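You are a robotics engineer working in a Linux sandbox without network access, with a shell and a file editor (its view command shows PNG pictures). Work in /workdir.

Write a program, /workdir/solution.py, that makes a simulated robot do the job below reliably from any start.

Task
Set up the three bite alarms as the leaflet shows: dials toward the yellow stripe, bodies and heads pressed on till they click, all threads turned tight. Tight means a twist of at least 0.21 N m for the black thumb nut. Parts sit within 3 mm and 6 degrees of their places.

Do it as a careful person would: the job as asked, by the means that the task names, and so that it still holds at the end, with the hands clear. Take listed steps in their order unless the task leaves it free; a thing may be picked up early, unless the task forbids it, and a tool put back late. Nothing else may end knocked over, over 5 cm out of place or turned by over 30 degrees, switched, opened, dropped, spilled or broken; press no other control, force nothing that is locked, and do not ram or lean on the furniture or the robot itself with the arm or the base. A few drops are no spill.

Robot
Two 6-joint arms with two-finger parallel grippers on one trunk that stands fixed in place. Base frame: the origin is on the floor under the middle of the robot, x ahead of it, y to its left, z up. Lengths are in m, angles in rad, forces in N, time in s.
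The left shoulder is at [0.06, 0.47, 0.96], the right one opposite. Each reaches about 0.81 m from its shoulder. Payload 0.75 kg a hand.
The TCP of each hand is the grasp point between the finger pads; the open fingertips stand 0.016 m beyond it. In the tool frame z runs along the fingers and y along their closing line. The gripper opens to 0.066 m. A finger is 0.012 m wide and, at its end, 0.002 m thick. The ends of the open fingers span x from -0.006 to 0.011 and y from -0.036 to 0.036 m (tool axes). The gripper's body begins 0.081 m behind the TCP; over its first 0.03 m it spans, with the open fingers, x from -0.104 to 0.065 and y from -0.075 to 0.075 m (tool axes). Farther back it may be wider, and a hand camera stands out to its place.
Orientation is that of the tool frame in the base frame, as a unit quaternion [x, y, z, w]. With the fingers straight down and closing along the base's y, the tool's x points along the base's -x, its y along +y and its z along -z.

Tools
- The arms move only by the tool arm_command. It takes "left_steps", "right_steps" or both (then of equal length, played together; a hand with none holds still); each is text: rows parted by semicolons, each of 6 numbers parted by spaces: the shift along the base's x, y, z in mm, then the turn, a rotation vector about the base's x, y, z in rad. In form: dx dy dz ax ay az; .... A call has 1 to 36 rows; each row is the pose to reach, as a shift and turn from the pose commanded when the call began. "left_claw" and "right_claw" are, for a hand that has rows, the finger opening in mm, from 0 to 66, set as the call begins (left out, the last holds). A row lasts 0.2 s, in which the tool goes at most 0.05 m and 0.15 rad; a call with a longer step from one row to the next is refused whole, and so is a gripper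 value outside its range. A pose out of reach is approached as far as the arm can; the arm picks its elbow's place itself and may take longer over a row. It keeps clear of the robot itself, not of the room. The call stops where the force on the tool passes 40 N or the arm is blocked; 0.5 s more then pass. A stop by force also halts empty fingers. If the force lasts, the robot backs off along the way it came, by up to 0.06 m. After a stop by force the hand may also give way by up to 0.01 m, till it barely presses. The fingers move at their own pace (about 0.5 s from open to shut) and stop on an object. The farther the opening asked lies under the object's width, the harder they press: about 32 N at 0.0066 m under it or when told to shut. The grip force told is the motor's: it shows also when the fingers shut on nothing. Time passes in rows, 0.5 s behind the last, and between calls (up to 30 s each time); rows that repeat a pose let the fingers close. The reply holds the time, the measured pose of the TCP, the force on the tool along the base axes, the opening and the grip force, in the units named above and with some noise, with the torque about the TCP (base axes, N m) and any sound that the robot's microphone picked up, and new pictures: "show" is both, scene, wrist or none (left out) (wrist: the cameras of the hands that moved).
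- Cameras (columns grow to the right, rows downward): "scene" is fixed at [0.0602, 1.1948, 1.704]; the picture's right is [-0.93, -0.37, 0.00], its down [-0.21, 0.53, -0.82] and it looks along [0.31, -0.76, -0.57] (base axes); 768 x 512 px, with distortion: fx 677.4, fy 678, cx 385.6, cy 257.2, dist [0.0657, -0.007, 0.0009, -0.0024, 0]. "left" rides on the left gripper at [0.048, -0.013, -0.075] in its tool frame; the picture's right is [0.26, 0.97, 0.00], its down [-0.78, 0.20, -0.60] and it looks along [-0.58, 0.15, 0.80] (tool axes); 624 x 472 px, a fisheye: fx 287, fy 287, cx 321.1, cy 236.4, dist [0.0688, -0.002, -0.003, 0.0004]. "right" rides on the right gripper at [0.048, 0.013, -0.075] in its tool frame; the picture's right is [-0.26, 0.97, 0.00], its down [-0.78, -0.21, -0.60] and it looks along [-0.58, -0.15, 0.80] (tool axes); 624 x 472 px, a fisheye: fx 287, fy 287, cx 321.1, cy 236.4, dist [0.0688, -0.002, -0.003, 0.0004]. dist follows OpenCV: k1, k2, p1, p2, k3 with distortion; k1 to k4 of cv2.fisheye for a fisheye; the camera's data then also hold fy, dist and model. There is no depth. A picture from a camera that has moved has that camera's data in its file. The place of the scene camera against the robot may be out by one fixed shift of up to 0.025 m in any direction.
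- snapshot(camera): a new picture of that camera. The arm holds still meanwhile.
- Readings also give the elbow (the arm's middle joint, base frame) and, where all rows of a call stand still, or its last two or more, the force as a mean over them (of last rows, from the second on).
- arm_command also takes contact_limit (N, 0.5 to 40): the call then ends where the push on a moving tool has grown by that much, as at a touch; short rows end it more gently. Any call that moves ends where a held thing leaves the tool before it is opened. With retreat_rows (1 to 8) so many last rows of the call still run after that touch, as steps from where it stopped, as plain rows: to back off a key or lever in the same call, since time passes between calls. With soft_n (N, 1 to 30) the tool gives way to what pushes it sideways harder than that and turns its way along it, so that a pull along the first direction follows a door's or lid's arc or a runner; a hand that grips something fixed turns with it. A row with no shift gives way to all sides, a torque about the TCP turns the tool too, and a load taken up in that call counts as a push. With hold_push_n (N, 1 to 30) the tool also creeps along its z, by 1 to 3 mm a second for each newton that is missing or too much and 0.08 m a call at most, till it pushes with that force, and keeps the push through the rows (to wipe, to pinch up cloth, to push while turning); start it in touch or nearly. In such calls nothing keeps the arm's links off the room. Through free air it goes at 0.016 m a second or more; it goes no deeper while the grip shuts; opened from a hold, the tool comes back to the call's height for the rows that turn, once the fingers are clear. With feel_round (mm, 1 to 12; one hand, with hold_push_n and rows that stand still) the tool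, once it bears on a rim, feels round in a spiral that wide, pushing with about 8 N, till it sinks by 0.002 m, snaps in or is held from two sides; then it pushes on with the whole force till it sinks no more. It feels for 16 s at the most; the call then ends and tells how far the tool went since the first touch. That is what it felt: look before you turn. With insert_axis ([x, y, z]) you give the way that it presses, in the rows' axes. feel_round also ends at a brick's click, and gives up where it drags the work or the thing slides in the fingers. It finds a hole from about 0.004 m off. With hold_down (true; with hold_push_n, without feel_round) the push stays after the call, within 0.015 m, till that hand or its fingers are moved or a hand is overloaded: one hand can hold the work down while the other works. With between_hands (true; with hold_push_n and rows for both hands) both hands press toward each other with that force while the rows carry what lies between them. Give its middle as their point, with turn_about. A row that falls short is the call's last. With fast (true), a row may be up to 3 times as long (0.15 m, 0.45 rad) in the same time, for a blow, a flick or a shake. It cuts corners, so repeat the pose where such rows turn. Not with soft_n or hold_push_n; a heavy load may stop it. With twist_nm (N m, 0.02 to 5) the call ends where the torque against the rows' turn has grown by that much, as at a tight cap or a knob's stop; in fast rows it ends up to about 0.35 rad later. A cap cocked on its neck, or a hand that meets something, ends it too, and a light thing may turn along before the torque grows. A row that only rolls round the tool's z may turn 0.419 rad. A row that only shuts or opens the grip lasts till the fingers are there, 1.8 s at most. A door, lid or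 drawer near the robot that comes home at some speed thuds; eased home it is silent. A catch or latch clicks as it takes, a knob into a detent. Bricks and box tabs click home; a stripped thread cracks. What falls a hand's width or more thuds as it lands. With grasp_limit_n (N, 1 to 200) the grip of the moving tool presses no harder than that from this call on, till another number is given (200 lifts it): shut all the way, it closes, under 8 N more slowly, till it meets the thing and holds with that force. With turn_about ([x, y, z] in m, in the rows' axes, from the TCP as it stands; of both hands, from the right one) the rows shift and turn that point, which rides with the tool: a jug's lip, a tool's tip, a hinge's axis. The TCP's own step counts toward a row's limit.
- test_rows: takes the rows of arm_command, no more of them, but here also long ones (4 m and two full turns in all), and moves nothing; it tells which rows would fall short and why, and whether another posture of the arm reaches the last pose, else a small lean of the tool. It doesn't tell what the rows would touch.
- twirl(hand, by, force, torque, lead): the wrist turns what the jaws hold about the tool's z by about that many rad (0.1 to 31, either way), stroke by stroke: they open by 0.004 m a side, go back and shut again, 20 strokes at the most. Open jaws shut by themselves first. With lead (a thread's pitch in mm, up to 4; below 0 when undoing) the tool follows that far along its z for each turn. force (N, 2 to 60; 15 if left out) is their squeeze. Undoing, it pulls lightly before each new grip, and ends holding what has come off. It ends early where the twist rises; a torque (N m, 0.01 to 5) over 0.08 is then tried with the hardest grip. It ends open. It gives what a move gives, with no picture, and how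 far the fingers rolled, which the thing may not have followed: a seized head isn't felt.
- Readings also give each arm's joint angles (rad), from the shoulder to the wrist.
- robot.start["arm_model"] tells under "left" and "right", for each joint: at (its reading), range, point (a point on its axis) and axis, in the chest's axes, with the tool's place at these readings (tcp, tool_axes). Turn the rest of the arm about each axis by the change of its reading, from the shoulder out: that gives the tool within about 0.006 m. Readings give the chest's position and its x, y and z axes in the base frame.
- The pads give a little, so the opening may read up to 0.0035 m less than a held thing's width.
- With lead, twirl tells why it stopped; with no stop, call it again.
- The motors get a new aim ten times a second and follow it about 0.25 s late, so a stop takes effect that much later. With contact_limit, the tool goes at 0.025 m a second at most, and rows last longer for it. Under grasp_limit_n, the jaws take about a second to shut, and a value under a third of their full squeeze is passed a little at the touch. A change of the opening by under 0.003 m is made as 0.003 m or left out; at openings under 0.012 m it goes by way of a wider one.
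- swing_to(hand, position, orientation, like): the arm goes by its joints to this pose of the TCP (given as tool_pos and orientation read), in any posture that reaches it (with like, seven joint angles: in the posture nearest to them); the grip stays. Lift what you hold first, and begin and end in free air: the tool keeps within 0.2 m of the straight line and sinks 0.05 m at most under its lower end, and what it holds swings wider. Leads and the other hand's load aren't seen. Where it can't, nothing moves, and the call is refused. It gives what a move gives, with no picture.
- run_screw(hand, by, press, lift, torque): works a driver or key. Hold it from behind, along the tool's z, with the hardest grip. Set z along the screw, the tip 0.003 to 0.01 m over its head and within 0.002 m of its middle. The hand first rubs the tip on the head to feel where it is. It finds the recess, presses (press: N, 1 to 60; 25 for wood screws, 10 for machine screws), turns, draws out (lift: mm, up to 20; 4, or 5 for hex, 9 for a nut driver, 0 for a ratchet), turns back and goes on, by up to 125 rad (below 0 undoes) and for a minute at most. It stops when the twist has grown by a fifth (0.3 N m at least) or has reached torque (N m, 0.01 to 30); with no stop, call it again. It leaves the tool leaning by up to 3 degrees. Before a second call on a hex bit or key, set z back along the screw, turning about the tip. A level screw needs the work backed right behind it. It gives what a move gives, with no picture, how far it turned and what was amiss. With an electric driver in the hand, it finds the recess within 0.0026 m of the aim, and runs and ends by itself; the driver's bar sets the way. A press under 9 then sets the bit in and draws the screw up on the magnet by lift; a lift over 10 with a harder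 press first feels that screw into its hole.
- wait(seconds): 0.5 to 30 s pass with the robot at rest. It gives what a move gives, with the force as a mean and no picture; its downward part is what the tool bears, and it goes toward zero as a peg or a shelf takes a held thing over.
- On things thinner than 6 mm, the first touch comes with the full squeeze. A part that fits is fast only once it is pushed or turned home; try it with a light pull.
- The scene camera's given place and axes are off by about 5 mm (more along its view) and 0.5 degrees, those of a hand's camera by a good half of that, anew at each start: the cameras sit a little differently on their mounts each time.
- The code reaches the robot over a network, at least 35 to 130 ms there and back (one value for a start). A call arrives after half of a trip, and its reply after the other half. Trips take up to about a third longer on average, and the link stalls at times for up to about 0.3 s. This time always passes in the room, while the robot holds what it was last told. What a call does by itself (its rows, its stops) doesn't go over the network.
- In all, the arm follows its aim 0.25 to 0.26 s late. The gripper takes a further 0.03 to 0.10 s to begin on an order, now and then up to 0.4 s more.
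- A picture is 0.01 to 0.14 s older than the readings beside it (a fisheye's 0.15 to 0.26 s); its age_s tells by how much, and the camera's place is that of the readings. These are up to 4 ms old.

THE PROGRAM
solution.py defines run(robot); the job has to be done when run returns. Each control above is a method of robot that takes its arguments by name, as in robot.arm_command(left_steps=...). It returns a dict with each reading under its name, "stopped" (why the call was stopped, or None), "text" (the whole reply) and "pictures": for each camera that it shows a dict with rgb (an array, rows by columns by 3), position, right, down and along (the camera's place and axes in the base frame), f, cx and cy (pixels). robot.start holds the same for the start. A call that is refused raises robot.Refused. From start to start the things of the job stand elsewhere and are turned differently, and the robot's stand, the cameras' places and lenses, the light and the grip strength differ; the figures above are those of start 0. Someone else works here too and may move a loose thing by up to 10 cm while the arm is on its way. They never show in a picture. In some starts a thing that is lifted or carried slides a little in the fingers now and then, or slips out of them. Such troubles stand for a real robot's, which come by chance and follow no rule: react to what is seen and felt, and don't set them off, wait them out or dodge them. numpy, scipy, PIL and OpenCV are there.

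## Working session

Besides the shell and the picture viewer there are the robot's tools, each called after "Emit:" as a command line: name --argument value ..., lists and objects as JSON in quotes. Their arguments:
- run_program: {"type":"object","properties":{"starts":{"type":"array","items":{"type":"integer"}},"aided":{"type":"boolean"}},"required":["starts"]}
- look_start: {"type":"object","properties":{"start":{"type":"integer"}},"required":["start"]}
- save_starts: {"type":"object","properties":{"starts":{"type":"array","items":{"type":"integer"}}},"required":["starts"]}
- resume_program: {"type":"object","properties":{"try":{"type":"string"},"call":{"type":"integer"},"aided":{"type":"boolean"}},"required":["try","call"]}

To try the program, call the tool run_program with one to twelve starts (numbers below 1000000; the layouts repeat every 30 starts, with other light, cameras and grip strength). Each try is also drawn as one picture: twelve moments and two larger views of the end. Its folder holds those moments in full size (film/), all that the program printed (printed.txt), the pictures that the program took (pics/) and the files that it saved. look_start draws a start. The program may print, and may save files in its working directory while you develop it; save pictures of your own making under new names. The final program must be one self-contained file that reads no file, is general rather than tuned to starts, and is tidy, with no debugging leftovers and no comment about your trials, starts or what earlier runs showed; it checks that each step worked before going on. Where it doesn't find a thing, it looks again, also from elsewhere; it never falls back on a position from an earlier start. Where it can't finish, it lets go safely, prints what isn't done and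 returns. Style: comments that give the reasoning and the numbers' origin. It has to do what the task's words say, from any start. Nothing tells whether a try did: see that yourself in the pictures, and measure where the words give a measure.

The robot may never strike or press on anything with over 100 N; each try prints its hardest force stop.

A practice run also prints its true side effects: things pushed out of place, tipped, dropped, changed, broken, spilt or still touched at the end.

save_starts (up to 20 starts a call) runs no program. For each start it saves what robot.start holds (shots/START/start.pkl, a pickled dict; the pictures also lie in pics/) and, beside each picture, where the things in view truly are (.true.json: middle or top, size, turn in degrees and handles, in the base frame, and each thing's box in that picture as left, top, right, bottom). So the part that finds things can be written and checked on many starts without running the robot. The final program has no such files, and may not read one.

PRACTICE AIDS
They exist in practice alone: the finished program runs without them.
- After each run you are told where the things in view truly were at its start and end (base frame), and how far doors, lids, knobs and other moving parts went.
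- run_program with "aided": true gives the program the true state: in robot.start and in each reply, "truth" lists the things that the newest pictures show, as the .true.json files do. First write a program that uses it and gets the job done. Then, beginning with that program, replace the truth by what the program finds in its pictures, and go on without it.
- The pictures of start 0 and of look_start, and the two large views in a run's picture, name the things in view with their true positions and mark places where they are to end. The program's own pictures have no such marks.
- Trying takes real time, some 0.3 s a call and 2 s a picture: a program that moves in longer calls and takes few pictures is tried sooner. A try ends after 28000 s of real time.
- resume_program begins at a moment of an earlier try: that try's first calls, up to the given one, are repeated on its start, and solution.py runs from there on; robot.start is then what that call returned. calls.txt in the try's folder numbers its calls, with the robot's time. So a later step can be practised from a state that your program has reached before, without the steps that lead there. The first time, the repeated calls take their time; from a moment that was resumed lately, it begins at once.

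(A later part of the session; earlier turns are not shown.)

```bash
cd /workdir && cat src/b_shape.py src/c_things.py src/d_vision.py
```

```text
# ---------------------------------------------------------------------------
# Shapes: the edges that a camera can see and the solids that hide them
# ---------------------------------------------------------------------------

PAINTS = ('any', 'plain', 'black', 'red', 'green', 'blue', 'yellow', 'orange')


def cuboid(x, y, z):
    return np.array(list(itertools.product(x, y, z)), float)


def both(half):
    return -half, half


def disc(radius, heights, centre=(0, 0), sides=24):
    a = np.arange(sides) * 2 * np.pi / sides
    return np.array([(centre[0] + radius * np.cos(t), centre[1] + radius * np.sin(t), z)
                     for z in heights for t in a])


class Shape:
    """A rigid thing, built in mm about the middle of its foot.

    Each edge is kept as sample points with the two faces that meet there:
    their normals, their paints, and a direction that leads into the first.
    """

    def __init__(self, spacing=2.0, merit=0.45):
        self.spacing = spacing   # mm between samples
        self.merit = merit       # least product of paint score and edge match for a first find
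        self.samples, self.solids, self.corners, self.blobs = [], [], [], []

    def edge(self, a, b, normals, into, paints, outline_only=False, weight=1.0):
        a, b = np.array(a, float), np.array(b, float)
        length = np.linalg.norm(b - a)
        count = max(1, round(length / self.spacing))
        for s in (np.arange(count) + 0.5) / count:
            self.samples.append(np.r_[
                (a + s * (b - a)) * MM, (b - a) / count * MM, normals[0], normals[1], into,
                PAINTS.index(paints[0]), PAINTS.index(paints[1]), outline_only, weight])

    def solid(self, corners, paint=None, keep=lambda middle: True, weight=1.0, swell=-0.3):
        """A convex solid; with a paint, also those of its edges that `keep` accepts."""
        hull = ConvexHull(corners)
        planes = np.unique(hull.equations.round(5), axis=0)
        self.solids.append(np.c_[planes[:, :3], (planes[:, 3] - swell) * MM])
        self.corners.append(corners[hull.vertices] * MM)
        if paint is None:
            return
        for i, facet in enumerate(hull.simplices):
            for k, j in enumerate(hull.neighbors[i]):
                n1, n2 = hull.equations[i, :3], hull.equations[j, :3]
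                a, b = corners[np.delete(facet, k)]
                if j > i and n1 @ n2 < 0.9999 and keep((a + b) / 2):
                    into = unit(n1 * (n1 @ n2) - n2)
                    # A bend under 25 degrees is part of a round face.
                    self.edge(a, b, (n1, n2), into, (paint, paint), n1 @ n2 > 0.9, weight)

    def patch(self, corners, normal, paint, ground, sides=None, weight=1.0):
        """The border of a flat patch of one paint on a face of another."""
        corners = np.array(corners, float)
        for i in sides or range(len(corners)):
            a, b = corners[i], corners[(i + 1) % len(corners)]
            into = unit(np.cross(normal, b - a))
            into *= np.sign(into @ (corners.mean(0) - a))
            self.edge(a, b, (normal, normal), into, (paint, ground), weight=weight)

    def blob(self, corners, *paints):
        """From afar these corners enclose these paints, and the first paint ends there."""
        self.blobs.append((tuple(map(PAINTS.index, paints)), np.array(corners) * MM))

    def done(self):
        table = np.array(self.samples).reshape(-1, 19)
        self.points, self.along, self.first, self.second, self.into = np.split(table[:, :15], 5, 1)
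        self.paints = table[:, 15:17].astype(int)
        self.outline_only, self.weight = table[:, 17] > 0, table[:, 18]
        corners = np.vstack(self.corners + [self.points])
        self.low, self.high = corners.min(0), corners.max(0)
        self.middle = (self.low + self.high) / 2
        self.radius = np.linalg.norm(self.high - self.middle)
        # Corners and edge points, about one every 5 mm, to test for touching.
        self.cloud = corners[np.unique((corners / 0.005).round(), axis=0, return_index=True)[1]]
        return self

    def distance(self, points):
        """The least distance of the points from the solids (a little less near corners)."""
        return min((points @ planes[:, :3].T + planes[:, 3]).max(1).min() for planes in self.solids)

    def hides(self, eye, points):
        """Which of the points lie behind a solid (all in the shape's frame)."""
        hidden = np.zeros(len(points), bool)
        ways, to_middle = unit(points - eye), self.middle - eye
        if (np.linalg.norm(np.cross(ways, to_middle), axis=1) > self.radius).all():
            return hidden
        for planes in self.solids:
            start = planes[:, :3] @ eye + planes[:, 3]
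            slope = (points - eye) @ planes[:, :3].T + 1e-12
            cross = -start / slope
            enter = np.where(slope < 0, cross, 0).max(1)
            leave = np.where(slope > 0, cross, 1).min(1)
            hidden |= enter < leave
        return hidden


def level(x, y, z):
    """Corners of a level rectangle, in order."""
    return [(x[0], y[0], z), (x[1], y[0], z), (x[1], y[1], z), (x[0], y[1], z)]


def facing(x, y, z):
    """Corners of an upright rectangle across y, in order: foot, side, top, side."""
    return [(x, y[0], z[0]), (x, y[1], z[0]), (x, y[1], z[1]), (x, y[0], z[1])]


# ---------------------------------------------------------------------------
# The hand and the parts.  All sizes are in mm and were measured in close-up
# pictures.  A part's x is its thin side; dials and stripe lie toward -x.
# ---------------------------------------------------------------------------

POSTS_Y = (70, -70)                                   # sockets, and holes in the bar
PEGS_Y = {'red': 140, 'green': 0, 'blue': -140}       # pegs on the bar

# One finger as three convex pieces in the tool frame, y counted from its pad.
FINGER = (
    ((8.3, 0, 16.5), (-1.8, 0, 16.5), (8.3, 1.5, 16.5), (-1.8, 1.5, 16.5),
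     (-28.5, 7.3, -58), (18, 6, -40), (19.8, 27.4, -42), (-20, 28, -58)),
    ((21, 6.3, -42), (25, 7, -48), (23, 7.6, -56), (18, 8, -62), (-28.5, 7.3, -58),
     (-20, 28, -58), (21, 31, -42), (25, 31, -48), (23, 31, -56), (18, 31, -62)),
    cuboid((-23, 18.5), (7.8, 31), (-85, -58)))


def on_finger(corners, side, gap):
    return (np.array(corners, float) + (0, gap / 2 / MM, 0)) * (1, side, 1)


def finger_outline(gap):
    """The fingers' edges that their own camera sees against the room."""
    shape = Shape()
    for side in (-1, 1):
        front, back, heel, outer, knuckle = on_finger(
            ((8.3, 0, 16.5), (-1.8, 0, 16.5), (-27.2, 7, -55), (8.3, 1.5, 16.5), (19.8, 27.4, -42)),
            side, gap)
        inside = (front + back + heel + knuckle) / 4
        for a, b, part, weight in ((front, back, (0.15, 0.85), 3), (back, heel, (0.04, 0.9), 1),
                                   (outer, knuckle, (0.05, 0.6), 1)):
            normal = unit(np.array([48, 0, -75]) - a)
            shape.edge(a + part[0] * (b - a), a + part[1] * (b - a), (normal, -normal),
                       unit(inside - (a + b) / 2), ('black', 'black'), weight=weight)
    return shape.done()


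@functools.lru_cache(None)
def fingers(gap_mm):
    """The fingers as solids, a little too large, so that no edge of theirs is taken for a part's."""
    shape = Shape()
    for side, corners in itertools.product((-1, 1), FINGER):
        shape.solid(on_finger(corners, side, gap_mm * MM), swell=0.8)
    return shape.done()


@functools.lru_cache(None)
def hand(gap_mm):
    """All that rides with the tool: fingers, camera, the gripper's body as given, and the wrist."""
    shape = Shape()
    for side, corners in itertools.product((-1, 1), FINGER):
        shape.solid(on_finger(corners, side, gap_mm * MM), swell=0)
    shape.solid(cuboid((30, 66), both(33), (-81, -68)), swell=0)
    shape.solid(cuboid((-104, 65), both(75), (-111, -81)), swell=0)
    shape.solid(cuboid((-104, 50), both(50), (-230, -111)), swell=0)
    return shape.done()


def plate_shape():
    shape = Shape(4.0)
    shape.solid(cuboid(both(49.7), both(123.5), (0, 8)), 'plain',
                lambda m: m[2] < 0.1 or (m[0] > 49 and m[2] > 7.9), weight=0.4)
    stripe = level((-45.7, -30.9), both(95.2), 8)
    shape.patch(stripe, EZ, 'yellow', 'plain')
    shape.spacing = 2.5
    for y in POSTS_Y:
        shape.solid(cuboid(both(13.8), (y - 13.8, y + 13.8), (8, 39.6)), 'plain')
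        shape.patch(level(both(8.2), (y - 8.2, y + 8.2), 39.6), EZ, 'black', 'plain', weight=0.4)
    shape.blob(stripe, 'yellow')
    return shape.done()


def post_shape():
    shape = Shape()
    # The lowest 24 mm count less, as the block hides them at first.
    shape.solid(cuboid(both(7.9), both(7.9), (0, 24)), 'black', lambda m: m[2] < 23.9, weight=0.35)
    shape.solid(cuboid(both(7.9), both(7.9), (24, 100)), 'black', lambda m: m[2] > 24.1)
    shape.solid(disc(3.9, (100, 127), sides=16), 'any', lambda m: m[2] > 101, weight=0.5)
    shape.blob(cuboid(both(8), both(8), (24, 100)), 'black')
    return shape.done()


def block_shape():
    """The wooden stand that the posts come in."""
    shape = Shape(4.0)
    shape.solid(cuboid(both(25), both(60), (0, 30)), 'any')
    return shape.done()


def bar_shape():
    shape = Shape(3.0)
    shape.solid(cuboid(both(13), both(174.5), (0, 13.8)), 'plain', weight=0.5)
    for colour, y in PEGS_Y.items():
        for side in (-1, 1):
            shape.patch(level(both(10), (y + side * 13, y + side * 29.1), 13.8), EZ, colour, 'plain')
            shape.patch(facing(side * 13, (y - 30, y + 30), (1.5, 12.1)), side * EX, colour, 'plain')
        shape.solid(cuboid(both(5.25), (y - 5.25, y + 5.25), (13.8, 27)), 'plain', weight=0.4)
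    for y in POSTS_Y:
        shape.patch(disc(4.9, [13.8], (0, y), 10), EZ, 'black', 'plain')
    for colour, side in itertools.product(('green', 'red', 'blue'), (-1, 1)):
        shape.blob(level(both(10), PEGS_Y[colour] + side * np.array([13, 29]), 13.8), colour)
    return shape.done()


def nut_shape():
    shape = Shape(1.5, merit=0.58)   # any dark spot looks a little like a nut
    knob = disc(15, (5, 17))
    shape.solid(knob, 'black')
    shape.solid(disc(8, (0, 5), sides=16), 'black', lambda m: m[2] < 4.9, weight=0.3)
    shape.patch(disc(4.4, [17], sides=10), EZ, 'black', 'black', weight=0.3)
    shape.blob(knob, 'black')
    return shape.done()


def body_shape(colour):
    shape = Shape()
    case = cuboid(both(16), both(22), (0, 62))
    shape.solid(case, colour)
    shape.solid(cuboid(both(12.5), both(17.6), (62, 66)), 'plain', lambda m: m[2] > 65.9, weight=0.4)
    shape.patch(level(both(12.5), both(17.6), 62), EZ, 'plain', colour, weight=0.4)
    shape.patch(level(both(9.5), both(13.4), 66), EZ, 'any', 'plain', weight=0.3)
    shape.patch(facing(-16, both(14.8), (7, 55)), -EX, 'plain', colour)
    shape.solid(cuboid((-19, -17), both(12), (37, 46)))   # the two dials
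    shape.blob(case, colour, 'black')
    return shape.done()


def battery_shape():
    shape = Shape(merit=0.37)   # its orange stands out little from the wood
    shape.solid(cuboid(both(8.75), both(13.1), (29, 45)), 'orange', lambda m: m[2] > 29.1)
    shape.solid(cuboid(both(8.75), both(13.1), (0, 29)), 'black', lambda m: 0.1 < m[2] < 28.9)
    for side in (-1, 1):
        shape.patch(facing(side * 8.75, both(13.1), (2, 29)), side * EX, 'black', 'orange', (0, 2))
        for z, down in ((29, -EZ), (2, EZ)):
            shape.edge((-8.75, side * 13.1, z), (8.75, side * 13.1, z), (side * EY,) * 2, down,
                       ('black', 'orange'))
    shape.solid(cuboid(both(4), both(11), (45, 48)))
    shape.blob(cuboid(both(8.75), both(13.1), (29, 45)), 'orange')
    return shape.done()


def head_shape(colour):
    shape = Shape(merit=0.52)
    shape.solid(cuboid(both(16), both(22), (0, 32)), colour)
    for side in (-1, 1):
        shape.solid(np.r_[cuboid(both(8), (side * 5.3, side * 22), [32]),
                          cuboid(both(8), (side * 17, side * 22), [60])], colour, lambda m: m[2] > 32.1)
    shape.blob(np.vstack(shape.corners) / MM, colour)
    shape.solid(cuboid(both(6), both(7), (32, 45)))
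    return shape.done()
# ---------------------------------------------------------------------------
# Seeing: fit the edges of known shapes to a picture
# ---------------------------------------------------------------------------

WOOD = np.array([180., 142., 97.])   # pictures are balanced so that the table reads this


def ramp(value, low, high):
    return np.clip((value - low) / (high - low), 0, 1)


def likeness(rgb):
    """How much each balanced colour looks like each of PAINTS (0 to 1, last axis).

    With u = log(r/g) and v = log(b/g), wood lies near (0.2, -0.4), red (1.3, -0.4), green
    (-0.6, -0.8), blue (-0.4, 0.5), orange (0.45, -1.4) and yellow (0.1, -1.0).
    """
    r, g, b = np.moveaxis(rgb + 4, -1, 0)
    u, v = np.log(r / g), np.log(b / g)
    red = ramp(u, 0.48, 0.75) * ramp(v, -0.95, -0.7)
    green = ramp(u, 0.05, -0.2) * ramp(v, -0.1, -0.3)
    blue = ramp(v - u, 0.0, 0.3) * ramp(v, -0.05, 0.15)
    yellow = ramp(v, -0.5, -0.75) * ramp(u, -0.2, -0.05) * ramp(u, 0.36, 0.26)
    orange = ramp(v, -0.6, -0.85) * ramp(u, 0.12, 0.25) * ramp(u, 0.85, 0.7)
    # Black faces mirror the table a little, so the darkest ones may be brownish.
    top = np.maximum(np.maximum(r, g), b)
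    grey = (np.minimum(np.minimum(r, g), b) + 10) / (top + 10)
    black = ramp(top, 105, 65) * ramp(grey, 0.46, 0.62)
    plain = 1 - np.max([red, green, blue, yellow], 0)
    return np.stack([np.ones_like(r), plain, black, red, green, blue, yellow, orange], -1)


class Picture:
    """A hand camera's picture and its fisheye lens (cv2.fisheye's model)."""

    def __init__(self, data, balance):
        self.rgb = cv2.GaussianBlur(data['rgb'].astype(np.float32), (0, 0), 0.6) * balance
        self.focal = np.array([data['f'], data['fy']])
        self.centre = np.array([data['cx'], data['cy']])
        self.bend = np.r_[np.array(data['dist'])[::-1], 1.0]

    def project(self, points):
        across = np.hypot(points[:, 0], points[:, 1]) + 1e-12
        angle = np.arctan2(across, points[:, 2])
        scale = angle * np.polyval(self.bend, angle ** 2) / across
        return points[:, :2] * scale[:, None] * self.focal + self.centre

    def rays(self, pixels):
        flat = (pixels - self.centre) / self.focal
        angle = radius = np.linalg.norm(flat, axis=1)
        for _ in range(8):
            angle = radius / np.polyval(self.bend, angle ** 2)
        return np.c_[unit(flat) * np.sin(angle)[:, None], np.cos(angle)]

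    def shows(self, pixels, margin=4):
        """Inside the frame and inside the lens's circle (1.13 focal lengths wide)."""
        size = np.array(self.rgb.shape[1::-1])
        return (((pixels > margin) & (pixels < size - 1 - margin)).all(-1)
                & (np.linalg.norm((pixels - self.centre) / self.focal, axis=-1) < 1.12))

    def at(self, pixels):
        grid = pixels.astype(np.float32)
        return cv2.remap(self.rgb, grid[..., 0], grid[..., 1], cv2.INTER_LINEAR,
                         borderMode=cv2.BORDER_REPLICATE)


class Item:
    """A shape expected in a picture.

    Its pose is in the room's frame, or in the camera's if it rides with the
    hand.  With a covariance the pose is fitted, else it is taken as it is.
    After the fit, `seen` tells how many edge samples should show and `match`
    which part of them does.
    """

    def __init__(self, shape, pose, cov=None, rides=False, measured=True):
        self.shape, self.pose, self.cov = shape, pose, cov
        self.rides, self.measured = rides, measured
        self.seen = self.match = 0.0

    def in_camera(self, eye):
        return self.pose if self.rides else eye.inv @ self.pose

    @property
    def evidence(self):
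        """For comparing guesses: edges that show speak for one, edges that do not against it."""
        return self.seen * (self.match - 0.3)


class Edges:
    """The samples of one item that should show, and the picture's edges near them."""

    def __init__(self, picture, item, eye, items, reach):
        shape, pose = item.shape, item.in_camera(eye)
        view = unit(pose.inv.p - shape.points)
        first, second = (view * shape.first).sum(1), (view * shape.second).sum(1)
        keep = (np.maximum(first, second) > 0.08) & ~shape.outline_only
        keep |= shape.outline_only & (first * second < 0)
        keep &= picture.shows(picture.project(pose @ shape.points))
        for other in items:
            into_other = other.in_camera(eye).inv
            keep[keep] = ~other.shape.hides(into_other.p, (into_other @ pose) @ shape.points[keep])
        self.count = keep.sum()
        if not self.count:
            return
        first, second = first[keep], second[keep]
        self.points = pose @ shape.points[keep]
        self.pixels = picture.project(self.points)
        self.slope = np.stack([picture.project(self.points + 1e-5 * e) - self.pixels
                               for e in np.eye(3)], -1) / 1e-5
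        along = np.einsum('nij,nj->ni', self.slope, shape.along[keep] @ pose.R.T)
        # Samples closer than 3 px in the picture tell the same thing twice.
        self.weight = shape.weight[keep] * np.minimum(1, np.linalg.norm(along, axis=1) / 3)
        along = unit(along)
        self.normal = along[:, ::-1] * [1, -1]
        into = np.einsum('nij,nj->ni', self.slope, shape.into[keep] @ pose.R.T)
        self.normal *= np.where((self.normal * into).sum(1) > 0, -1, 1)[:, None]
        # The normal now leads from the first face to the second, or to what lies beyond.
        paints = shape.paints[keep]
        inner = np.where(first > 0, paints[:, 0], paints[:, 1])
        outline = np.minimum(first, second) <= 0
        # An edge between two faces of one paint may well not show, nor one of a face seen
        # edge-on.  Where they show they help the fit, but they do not count toward the match.
        self.telling = ((outline | (paints[:, 0] != paints[:, 1]))
                        * np.where(shape.outline_only[keep], 1, ramp(np.maximum(first, second), 0.1, 0.3)))
        self.search(picture, along, inner, paints[:, 1], outline, reach)

    def search(self, picture, along, inner, outer, outline, reach):
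        """Score every half pixel across each sample as the place of its edge."""
        steps = np.arange(-reach - 3.5, reach + 3.6, 0.5)
        line = self.pixels[:, None] + steps[:, None] * self.normal[:, None]
        colours = np.mean([picture.at(line + side * along[:, None]) for side in (-1.2, 0, 1.2)], 0)
        change = np.linalg.norm(colours[:, 2:] - colours[:, :-2], axis=-1)
        like = likeness(colours)
        inside, beyond = (like[np.arange(self.count), :, paint] for paint in (inner, outer))
        # Colour blurs more than brightness, so each side is tried both 2 and 3.5 px off the edge.
        ends = 1 - 0.7 * np.minimum(inside[:, 11:-3], inside[:, 14:]) * (inner > 1)[:, None]
        fits = (np.maximum(inside[:, :-14], inside[:, 3:-11])
                * np.where(outline[:, None], ends, np.maximum(beyond[:, 11:-3], beyond[:, 14:])))
        left, mid, right = change[:, 5:-7], change[:, 6:-6], change[:, 7:-5]
        contrast = mid / (colours[:, 7:-7].mean(-1) + 30)
        # Wood grain and sensor noise stay under a contrast of about 0.05 a pixel.
        score = contrast ** 2 / (contrast ** 2 + 0.06 ** 2) * (0.05 + 0.95 * fits)
        self.peak = score * ((mid >= left) & (mid > right))
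        self.steps = steps[7:-7]
        self.offsets = self.steps + 0.5 * np.clip(
            (left - right) / (2 * np.minimum(left - 2 * mid + right, -1e-6)), -1, 1)

    def best_shift(self, reach):
        """The shift of the whole item in the picture that most edges agree with."""
        span = np.arange(-reach, reach + 0.1)
        shifts = np.stack(np.meshgrid(span, span), -1).reshape(-1, 2)
        shifts = shifts[np.linalg.norm(shifts, axis=1) <= reach]
        broad = cv2.GaussianBlur(cv2.dilate(self.peak.astype(np.float32), np.ones((1, 3))), (9, 1), 2)
        cells = np.rint((self.normal @ shifts.T - self.steps[0]) * 2).astype(int)
        votes = self.weight @ np.take_along_axis(broad, cells, 1)
        return shifts[np.argmax(votes * (1 - 0.2 * (shifts ** 2).sum(1) / reach ** 2))]

    def nearest(self, expected, width):
        """Offset and trust of the likeliest edge about `width` px from the expected offset."""
        worth = self.peak * np.exp(-0.5 * ((self.offsets - expected[:, None]) / width) ** 2)
        pick = np.arange(self.count), worth.argmax(1)
        return self.offsets[pick], worth[pick]

    def jacobian(self, frame, origin):
        """Offsets' change with a shift and turn about `origin`, given in `frame`'s axes."""
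        pull = np.einsum('ni,nij->nj', self.normal, self.slope)
        return np.c_[pull @ frame, np.cross(self.points - origin, pull) @ frame]


def fit(picture, items, eye=Pose(), eye_cov=None, reach=12):
    """Fit the items' poses, and the camera's if it has a covariance, to the picture.

    The first pass looks `reach` px around, the later ones ever more narrowly.
    Returns the camera's pose and covariance; the items are changed in place.
    """
    camera = Item(None, eye, eye_cov)
    free = [item for item in [camera] + items if item.cov is not None]
    slots = {item: slice(6 * i, 6 * i + 6) for i, item in enumerate(free)}
    priors = [item.pose for item in free]
    prior = np.zeros((6 * len(free),) * 2)
    for item in free:
        prior[slots[item], slots[item]] = np.linalg.inv(item.cov)
    for span, widths in ((reach, (3, 3, 2.5, 2)), (5, (2.5, 2, 1.5)), (4, (1.5, 1.2, 1, 1))):
        found = []
        for item in items:
            edges = Edges(picture, item, camera.pose, items, span) if item.measured else None
            item.seen = item.match = 0.0
            if edges and edges.count:
                J = np.zeros((edges.count, len(prior)))
                frame = np.eye(3) if item.rides else camera.pose.R.T
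                if item in slots:
                    J[:, slots[item]] = edges.jacobian(frame, item.in_camera(camera.pose).p)
                if camera in slots and not item.rides:
                    J[:, slots[camera]] = -edges.jacobian(frame, 0)
                shift = edges.best_shift(span) if span > 5 else np.zeros(2)
                found.append([item, edges, J, edges.normal @ shift])
        drift = np.ravel([item.pose - pose for item, pose in zip(free, priors)])
        for width in widths:
            information, pull = prior.copy(), -prior @ drift
            for item, edges, J, expected in found:
                offsets, worth = edges.nearest(expected, width)
                # One sample counts as good to 1 px: errors along an edge go together.
                weight = worth * edges.weight
                information += J.T @ (J * weight[:, None])
                pull += J.T @ (weight * offsets)
                item.seen = edges.weight @ edges.telling
                item.match = weight @ edges.telling / (item.seen + 1e-6)
            step = np.linalg.solve(information, pull)
            for entry in found:
                entry[3] = entry[2] @ step
        for item in free:
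            item.pose = item.pose + step[slots[item]]
    cov = np.linalg.inv(information)
    for item in free:
        item.cov = cov[slots[item], slots[item]]
    return camera.pose, camera.cov
```

```bash
cd /workdir && cat src/g_room.py src/h_looking.py
```

```text
# ---------------------------------------------------------------------------
# The room: what is where, kept up to date from every picture
# ---------------------------------------------------------------------------

# A thing on the table is free along it; the table holds its height and lean.
def standing(shift_mm, turn_deg):
    return spread((shift_mm, shift_mm, 0.2), (0.2, 0.2, turn_deg))


UPRIGHT = Pose()


class Thing:
    def __init__(self, name, shape, period=2 * np.pi, colour=None):
        self.name, self.shape, self.colour = name, shape, colour
        self.period = period   # the turn about its z after which it looks the same
        self.pose = None       # None while not found
        self.rests = [UPRIGHT]
        self.grasps, self.lift = [], 0.03   # ways to take it, and how far it then goes straight up
        self.held = False
        self.state = None      # what the last picture told: 'seen', 'missed' or None (not in view)
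        self.match = 0.0

    def correct(self, step):
        if self.pose:
            self.pose = self.pose + step


class Belief:
    """One covariance over the arms' errors and the things' poses (a Kalman filter).

    Because they share it, a picture ties the hand to the things in it to a fraction of a
    millimetre, though neither is known that well in the room.
    """

    def __init__(self, arms, things):
        sizes = [len(Arm.DOUBT)] * len(arms) + [6] * len(things)
        ends = np.cumsum(sizes)
        self.slots = {owner: slice(end - size, end)
                      for owner, size, end in zip(arms + things, sizes, ends)}
        self.cov = np.zeros((ends[-1], ends[-1]))
        for arm in arms:
            self.assume(arm, np.diag(Arm.DOUBT ** 2))

    def assume(self, owner, cov):
        slot = self.slots[owner]
        self.cov[slot, :] = self.cov[:, slot] = 0
        self.cov[slot, slot] = cov

    def loosen(self, owner, cov):
        self.cov[self.slots[owner], self.slots[owner]] += cov

    def moved(self, arm):
        """Fade the arm's rest error with its way since the last picture."""
        # Even a short way leaves a little doubt: the readings come in steps of 1.5 mrad.
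        keep = min(arm.nearness(arm.q), 0.95)
        rest = slice(self.slots[arm].stop - 6, self.slots[arm].stop)
        self.cov[rest, :] *= keep
        self.cov[:, rest] *= keep
        self.cov[rest, rest] += (1 - keep ** 2) * np.diag(Arm.DOUBT[-6:] ** 2)
        arm.errors[-6:] *= keep
        arm.anchor = arm.q

    def view(self, arm, thing, pose):
        """How the state moves the thing against the arm's camera, and the doubt that follows."""
        H = np.zeros((6, len(self.cov)))
        H[:, self.slots[arm]] = -arm.sway(pose.p)
        H[:, self.slots[thing]] = np.eye(6)
        # The shapes and the lens are good to about 0.3 mm and 0.3 degrees.
        return H, H @ self.cov @ H.T + spread(0.3, 0.3)

    def update(self, H, before, after, step):
        """Take over a fit that moved the thing by `step` and shrank its doubt."""
        gain = self.cov @ H.T @ np.linalg.inv(before)
        self.cov -= gain @ (before - after) @ gain.T
        self.cov = (self.cov + self.cov.T) / 2
        for owner, slot in self.slots.items():
            owner.correct(gain[slot] @ step)


class Sight:
    """One picture of an arm's camera, and the work of telling what it shows."""

    def __init__(self, room, arm, data):
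        self.room, self.arm = room, arm
        self.picture, self.eye = Picture(data, arm.balance), arm.eye
        self.hand = [Item(fingers(round(arm.gap / MM)), arm.mount.inv, rides=True, measured=False)]

    def screens(self, but=None):
        """All that may hide something."""
        items = [Item(thing.shape, thing.pose, measured=False) for thing in self.room.things + [self.room.block]
                 if thing.pose and thing is not but and not thing.held]
        if self.arm.load not in (None, but):
            items.append(Item(self.arm.load.shape, self.arm.mount.inv @ self.arm.grip, None, True, False))
        return self.hand + items

    def reach(self, point, cov):
        """Three times the doubt about a point, in pixels."""
        distance = np.linalg.norm(point - self.eye.p)
        doubt = np.sqrt(np.linalg.eigvalsh(cov[:3, :3])[-1])
        return int(np.clip(3 * doubt / distance * self.picture.focal[0], 6, 24))

    def try_pose(self, thing, pose, cov, reach):
        item = Item(thing.shape, pose, cov.copy())
        fit(self.picture, [item] + self.screens(thing), self.eye, reach=reach)
        return item

    def check(self, thing, again=True):
        """Refine a known thing's pose, or note that it is not where it should be."""
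        thing.state = None
        middle = self.eye.inv @ (thing.pose @ thing.shape.middle)
        # Beyond 0.45 m a millimetre is less than two thirds of a pixel.
        if middle[2] < -thing.shape.radius or np.linalg.norm(middle) > 0.45:
            return
        H, cov = self.room.belief.view(self.arm, thing, thing.pose)
        item = self.try_pose(thing, thing.pose, cov, self.reach(thing.pose.p, cov))
        if item.seen < 10:
            return
        step = item.pose - thing.pose
        thing.match = item.match
        surprise = step @ np.linalg.solve(cov, step)
        if item.match > 0.55 and surprise > 30 and again:
            # Plainly there, but not quite where it was: it or the arm has given way.
            self.room.belief.loosen(thing, standing(4, 3) * (thing is not self.room.plate))
            self.room.belief.loosen(self.arm, np.diag(Arm.DOUBT ** 2 * (np.arange(21) > 14)) * 4)
            self.check(thing, False)
        elif item.match > 0.38 and surprise < 40:
            thing.state = 'seen'
            self.room.belief.update(H, cov, item.cov, step)
            self.eye = self.arm.eye
            if thing.colour and thing.period > np.pi and self.dials_behind(thing, thing.pose):
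                thing.pose = thing.pose @ upright(0, 0, 0, np.pi)
        else:
            thing.state = 'missed'

    def dials_behind(self, body, pose):
        """A body's outline is the same from behind; only the dark panel tells its front."""
        eye = self.eye
        for face in (-1, 1):
            points = pose @ (cuboid([16.5 * face], (-9, 0, 9), (15, 25, 35, 48)) * MM)
            clear = unit(eye.p - points) @ pose.R[:, 0] * face > 0.3
            pixels = self.picture.project(eye.inv @ points)
            clear &= self.picture.shows(pixels)
            for item in self.screens(body):
                into = (eye @ item.in_camera(eye)).inv
                clear &= ~item.shape.hides(into @ eye.p, into @ points)
            if clear.sum() >= 5:
                painted = likeness(self.picture.at(pixels[clear][None]))[..., PAINTS.index(body.colour)]
                return painted.mean() > 0.75 if face < 0 else painted.mean() < 0.25
        return False

    def check_load(self):
        """Refine how the held thing sits in the fingers."""
        arm, thing = self.arm, self.arm.load
        turned = np.kron(np.eye(2), arm.mount.R.T)
        item = Item(thing.shape, arm.mount.inv @ arm.grip, turned @ arm.grip_cov @ turned.T, True)
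        fit(self.picture, [item] + self.screens(thing), self.eye, reach=16)
        thing.match = item.match
        thing.state = 'seen' if item.seen > 10 and item.match > 0.3 else 'missed'
        if thing.state == 'seen':
            arm.grip, arm.grip_cov = arm.mount @ item.pose, turned.T @ item.cov @ turned

    # -- finding things anew

    def cover(self, items):
        """Mask of the pixels that these items take."""
        mask = np.zeros(self.picture.rgb.shape[:2], np.uint8)
        for item in items:
            pose = item.in_camera(self.eye)
            for corners in item.shape.corners:
                # Straight edges bend in a fisheye picture, so cut each solid into many points.
                mix = np.linspace(0, 1, 5)[:, None, None, None]
                points = pose @ (corners[:8, None] * mix + corners[None] * (1 - mix)).reshape(-1, 3)
                points = points[points[:, 2] > 0.005]
                if len(points):
                    outline = cv2.convexHull(self.picture.project(points).round().astype(np.int32))
                    cv2.fillConvexPoly(mask, outline, 1)
        return cv2.dilate(mask, np.ones((3, 3))) > 0

    def on_level(self, pixel, height):
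        eye = self.eye
        ray = eye.R @ self.picture.rays(np.array([pixel]))[0]
        return eye.p + ray * (height - eye.p[2]) / min(ray[2], -1e-3)

    def probes(self, shape, pose):
        """Pixels that should (weight above 0) and should not (below 0) have the shape's paints."""
        found = []
        for paints, corners in shape.blobs:
            hull = cv2.convexHull(self.picture.project((self.eye.inv @ pose) @ corners)
                                  .astype(np.float32))[:, 0]
            way = np.r_[0, np.cumsum(np.linalg.norm(np.roll(hull, -1, 0) - hull, axis=1))]
            rim = np.stack([np.interp(np.linspace(0, way[-1], 24, endpoint=False), way, np.r_[c, c[0]])
                            for c in hull.T], 1)
            out = unit(np.roll(rim, -1, 0) - np.roll(rim, 1, 0))[:, ::-1] * (1, -1)
            share = 1 / 24 / len(shape.blobs)
            found += [(paints, np.r_[rim - 2 * out, (rim + rim.mean(0)) / 2], share / 2),
                      (paints[:1], rim + 2.5 * out, -share)]
        return found

    def guesses(self, thing, layer, pixel, size):
        """Poses on the table that explain a blob, with their scores (1 at best)."""
        shape = thing.shape
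        span = np.arange(-size, size + 1, max(2, size // 7))
        shifts = np.stack(np.meshgrid(span, span), -1).reshape(-1, 2)
        for rest in thing.rests:
            anchor = rest @ shape.blobs[0][1].mean(0)
            period = thing.period if rest.lean < 0.1 else 2 * np.pi
            # Steps of yaw that move the shape's far end by 5 mm.
            for yaw in np.arange(0, period, 0.005 / np.linalg.norm((shape.high - shape.middle)[:2])):
                def placed(where):
                    return Pose(self.on_level(where, anchor[2]) - about_z(yaw) @ anchor,
                                about_z(yaw)) @ rest

                votes = 0
                for paints, pixels, weight in self.probes(shape, placed(pixel)):
                    cells = np.clip(pixels.round().astype(int) + shifts[:, None], 0,
                                    np.array(self.picture.rgb.shape[1::-1]) - 1)
                    votes += weight * layer(paints)[cells[..., 1], cells[..., 0]].sum(1)
                yield votes.max(), placed(pixel + shifts[votes.argmax()])

    def blobs(self, thing, layer):
        """Middle and size (px) of the blobs on the table that might be a piece of this thing."""
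        paints, corners = thing.shape.blobs[0]
        mask = cv2.morphologyEx((layer(paints[:1]) > 0.5).astype(np.uint8), cv2.MORPH_OPEN,
                                np.ones((3, 3)))
        _, _, stats, middles = cv2.connectedComponentsWithStats(mask)
        sides = np.sort(np.ptp(corners, axis=0))
        for (_, _, width, height, area), pixel in zip(stats[1:], middles[1:]):
            point = self.on_level(pixel, corners[:, 2].mean())
            scale = self.picture.focal[0] / np.linalg.norm(point - self.eye.p)
            if within_reach(point) and 0.15 < area / (sides[1] * sides[2] * scale ** 2) < 5:
                yield pixel, int(min(max(width, height, sides[2] * scale) / 2, 28))

    def search(self, wanted):
        """Look for these things among the blobs that no other thing explains."""
        like = likeness(self.picture.rgb)
        like[~self.picture.shows(np.indices(like.shape[:2]).T[..., ::-1].swapaxes(0, 1))] = 0
        for thing in wanted:
            thing.state = None
        while wanted:
            taken = self.cover(self.hand + [Item(thing.shape, thing.pose) for thing in self.room.things
                                            if thing.state == 'seen' and thing.shape.radius < 0.1])
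            layer = functools.lru_cache(None)(lambda paints: like[..., paints].max(-1) * ~taken)
            finds = []
            for thing in {thing.shape: thing for thing in wanted[::-1]}.values():
                for pixel, size in self.blobs(thing, layer):
                    ranked = sorted(self.guesses(thing, layer, pixel, size), key=lambda g: -g[0])
                    for score, pose in ranked[:4]:
                        if score > 0.6:
                            finds.append(self.weigh(thing, pose, score))
            finds = sorted((find for find in finds if find[0] > 0), key=lambda find: -find[0])
            accepted = []
            for _, thing, pose in finds:
                twins = [other for other in wanted if other.shape is thing.shape]
                if twins and all(np.linalg.norm(pose.p - other.pose.p) > 0.025 for other in accepted):
                    accepted += self.accept(twins[0], pose)
                    wanted = [other for other in wanted if other not in accepted]
            if not accepted:
                return

    def weigh(self, thing, pose, score):
        """Fit a guess's edges; its worth is 0 unless both edges and paints agree."""
        sway = self.arm.sway(pose.p)
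        slot = self.room.belief.slots[self.arm]
        item = self.try_pose(thing, pose, sway @ self.room.belief.cov[slot, slot] @ sway.T
                             + standing(10, 10), 6)
        return item.evidence * score * (item.match * score > thing.shape.merit and item.seen > 12), thing, pose

    def accept(self, thing, pose):
        thing.pose = pose
        self.room.belief.assume(thing, standing(20, 10))
        self.check(thing)
        if thing.state != 'seen':
            thing.pose = None
        return [thing] if thing.pose else []


def within_reach(point):
    """On the part of the table that an arm can work on."""
    return point[0] > 0.2 and math.hypot(point[0] - 0.06, abs(point[1]) - 0.47) < 0.78
class Room:
    """The arms, the things, and the pictures that keep their places known."""

    def __init__(self, robot):
        self.robot = robot
        self.arms = [Arm(robot, 'left'), Arm(robot, 'right')]
        post, nut, battery = post_shape(), nut_shape(), battery_shape()
        self.plate = Thing('plate', plate_shape())
        self.bar = Thing('bar', bar_shape())
        self.posts = [Thing('post', post, np.pi / 2) for _ in POSTS_Y]
        self.nuts = [Thing('nut', nut, 0.1) for _ in POSTS_Y]
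        self.bodies = {c: Thing(c + ' body', body_shape(c), colour=c) for c in PEGS_Y}
        self.batteries = [Thing('battery', battery, np.pi) for _ in PEGS_Y]
        self.heads = {c: Thing(c + ' head', head_shape(c), np.pi, c) for c in PEGS_Y}
        self.things = [self.plate, self.bar, *self.bodies.values(), *self.heads.values(),
                       *self.posts, *self.batteries, *self.nuts]
        self.block = Thing('block', block_shape())
        for thing in self.posts:
            thing.rests = [Pose(0.006 * EZ)]   # the floor of the block's holes
            thing.grasps, thing.lift = grasps((60, 85), dict.fromkeys((0, 90, 180, -90), 16)), 0.04
        self.bar.grasps = grasps([21], {0: 10.5})   # by its middle peg
        for thing in self.nuts:
            thing.grasps = grasps([12.5], dict.fromkeys(range(-75, 76, 15), 30))
        for thing in self.bodies.values():
            thing.grasps = grasps((40, 52), {0: 44, 180: 44})
        for thing in self.batteries:
            thing.grasps = grasps([38], {0: 26.2, 180: 26.2, 90: 17.5, -90: 17.5})
        for thing in self.heads.values():
            thing.grasps = grasps([22], {0: 44, 180: 44, 90: 32, -90: 32}) + grasps([46], {0: 44, 180: 44})
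        self.belief = Belief(self.arms, self.things)
        for arm in self.arms:
            self.mount_camera(arm, robot.start['pictures'][arm.name])

    def mount_camera(self, arm, data):
        """Balance the camera's colours on the table, and find its true place from the fingers."""
        r, g, b = np.moveaxis(data['rgb'].astype(float), -1, 0)
        wood = (r > g) & (g > b) & (r - b > 0.25 * r) & (r > 70)
        arm.balance = (WOOD / np.median(data['rgb'][wood], 0)).astype(np.float32)
        axes = Rotation.from_matrix(np.array([data['right'], data['down'], data['along']]).T)
        tool = Pose(arm.reply[arm.name + '_tool_pos'],
                    Rotation.from_quat(arm.reply[arm.name + '_orientation']).as_matrix())
        told = Pose(data['position'], axes.as_matrix()).inv @ tool
        picture, outline = Picture(data, arm.balance), finger_outline(arm.gap)
        tries = [Item(outline, told + depth * MM * EZ, spread(3, 0.3), True) for depth in range(-8, 9, 4)]
        for item in tries:
            fit(picture, [item], reach=18)
        arm.mount = max(tries, key=lambda item: item.match).pose.inv

    def place_block(self):
        """The block shows too little against the table; it lies under the two posts, square to them."""
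        a, b = sorted(self.posts, key=lambda post: post.pose.p[1])
        x, y, _ = b.pose.p - a.pose.p
        self.block.pose = upright(*(a.pose.p + b.pose.p)[:2] / 2, 0, math.atan2(-x, y))
        for post in self.posts:
            post.pose = Pose(post.pose.p, self.block.pose.R)
            self.belief.loosen(post, spread(0.5, 1))

    def see(self, arm, search=()):
        """Take in the picture of the arm's last call; look anew for the things in `search`."""
        sight = Sight(self, arm, arm.reply['pictures'][arm.name])
        self.belief.moved(arm)
        if arm.load:
            sight.check_load()
        for thing in self.things:
            if thing.pose and not thing.held:
                sight.check(thing)
        sight.search([thing for thing in search if thing.state != 'seen' or not thing.pose])
        return sight
```

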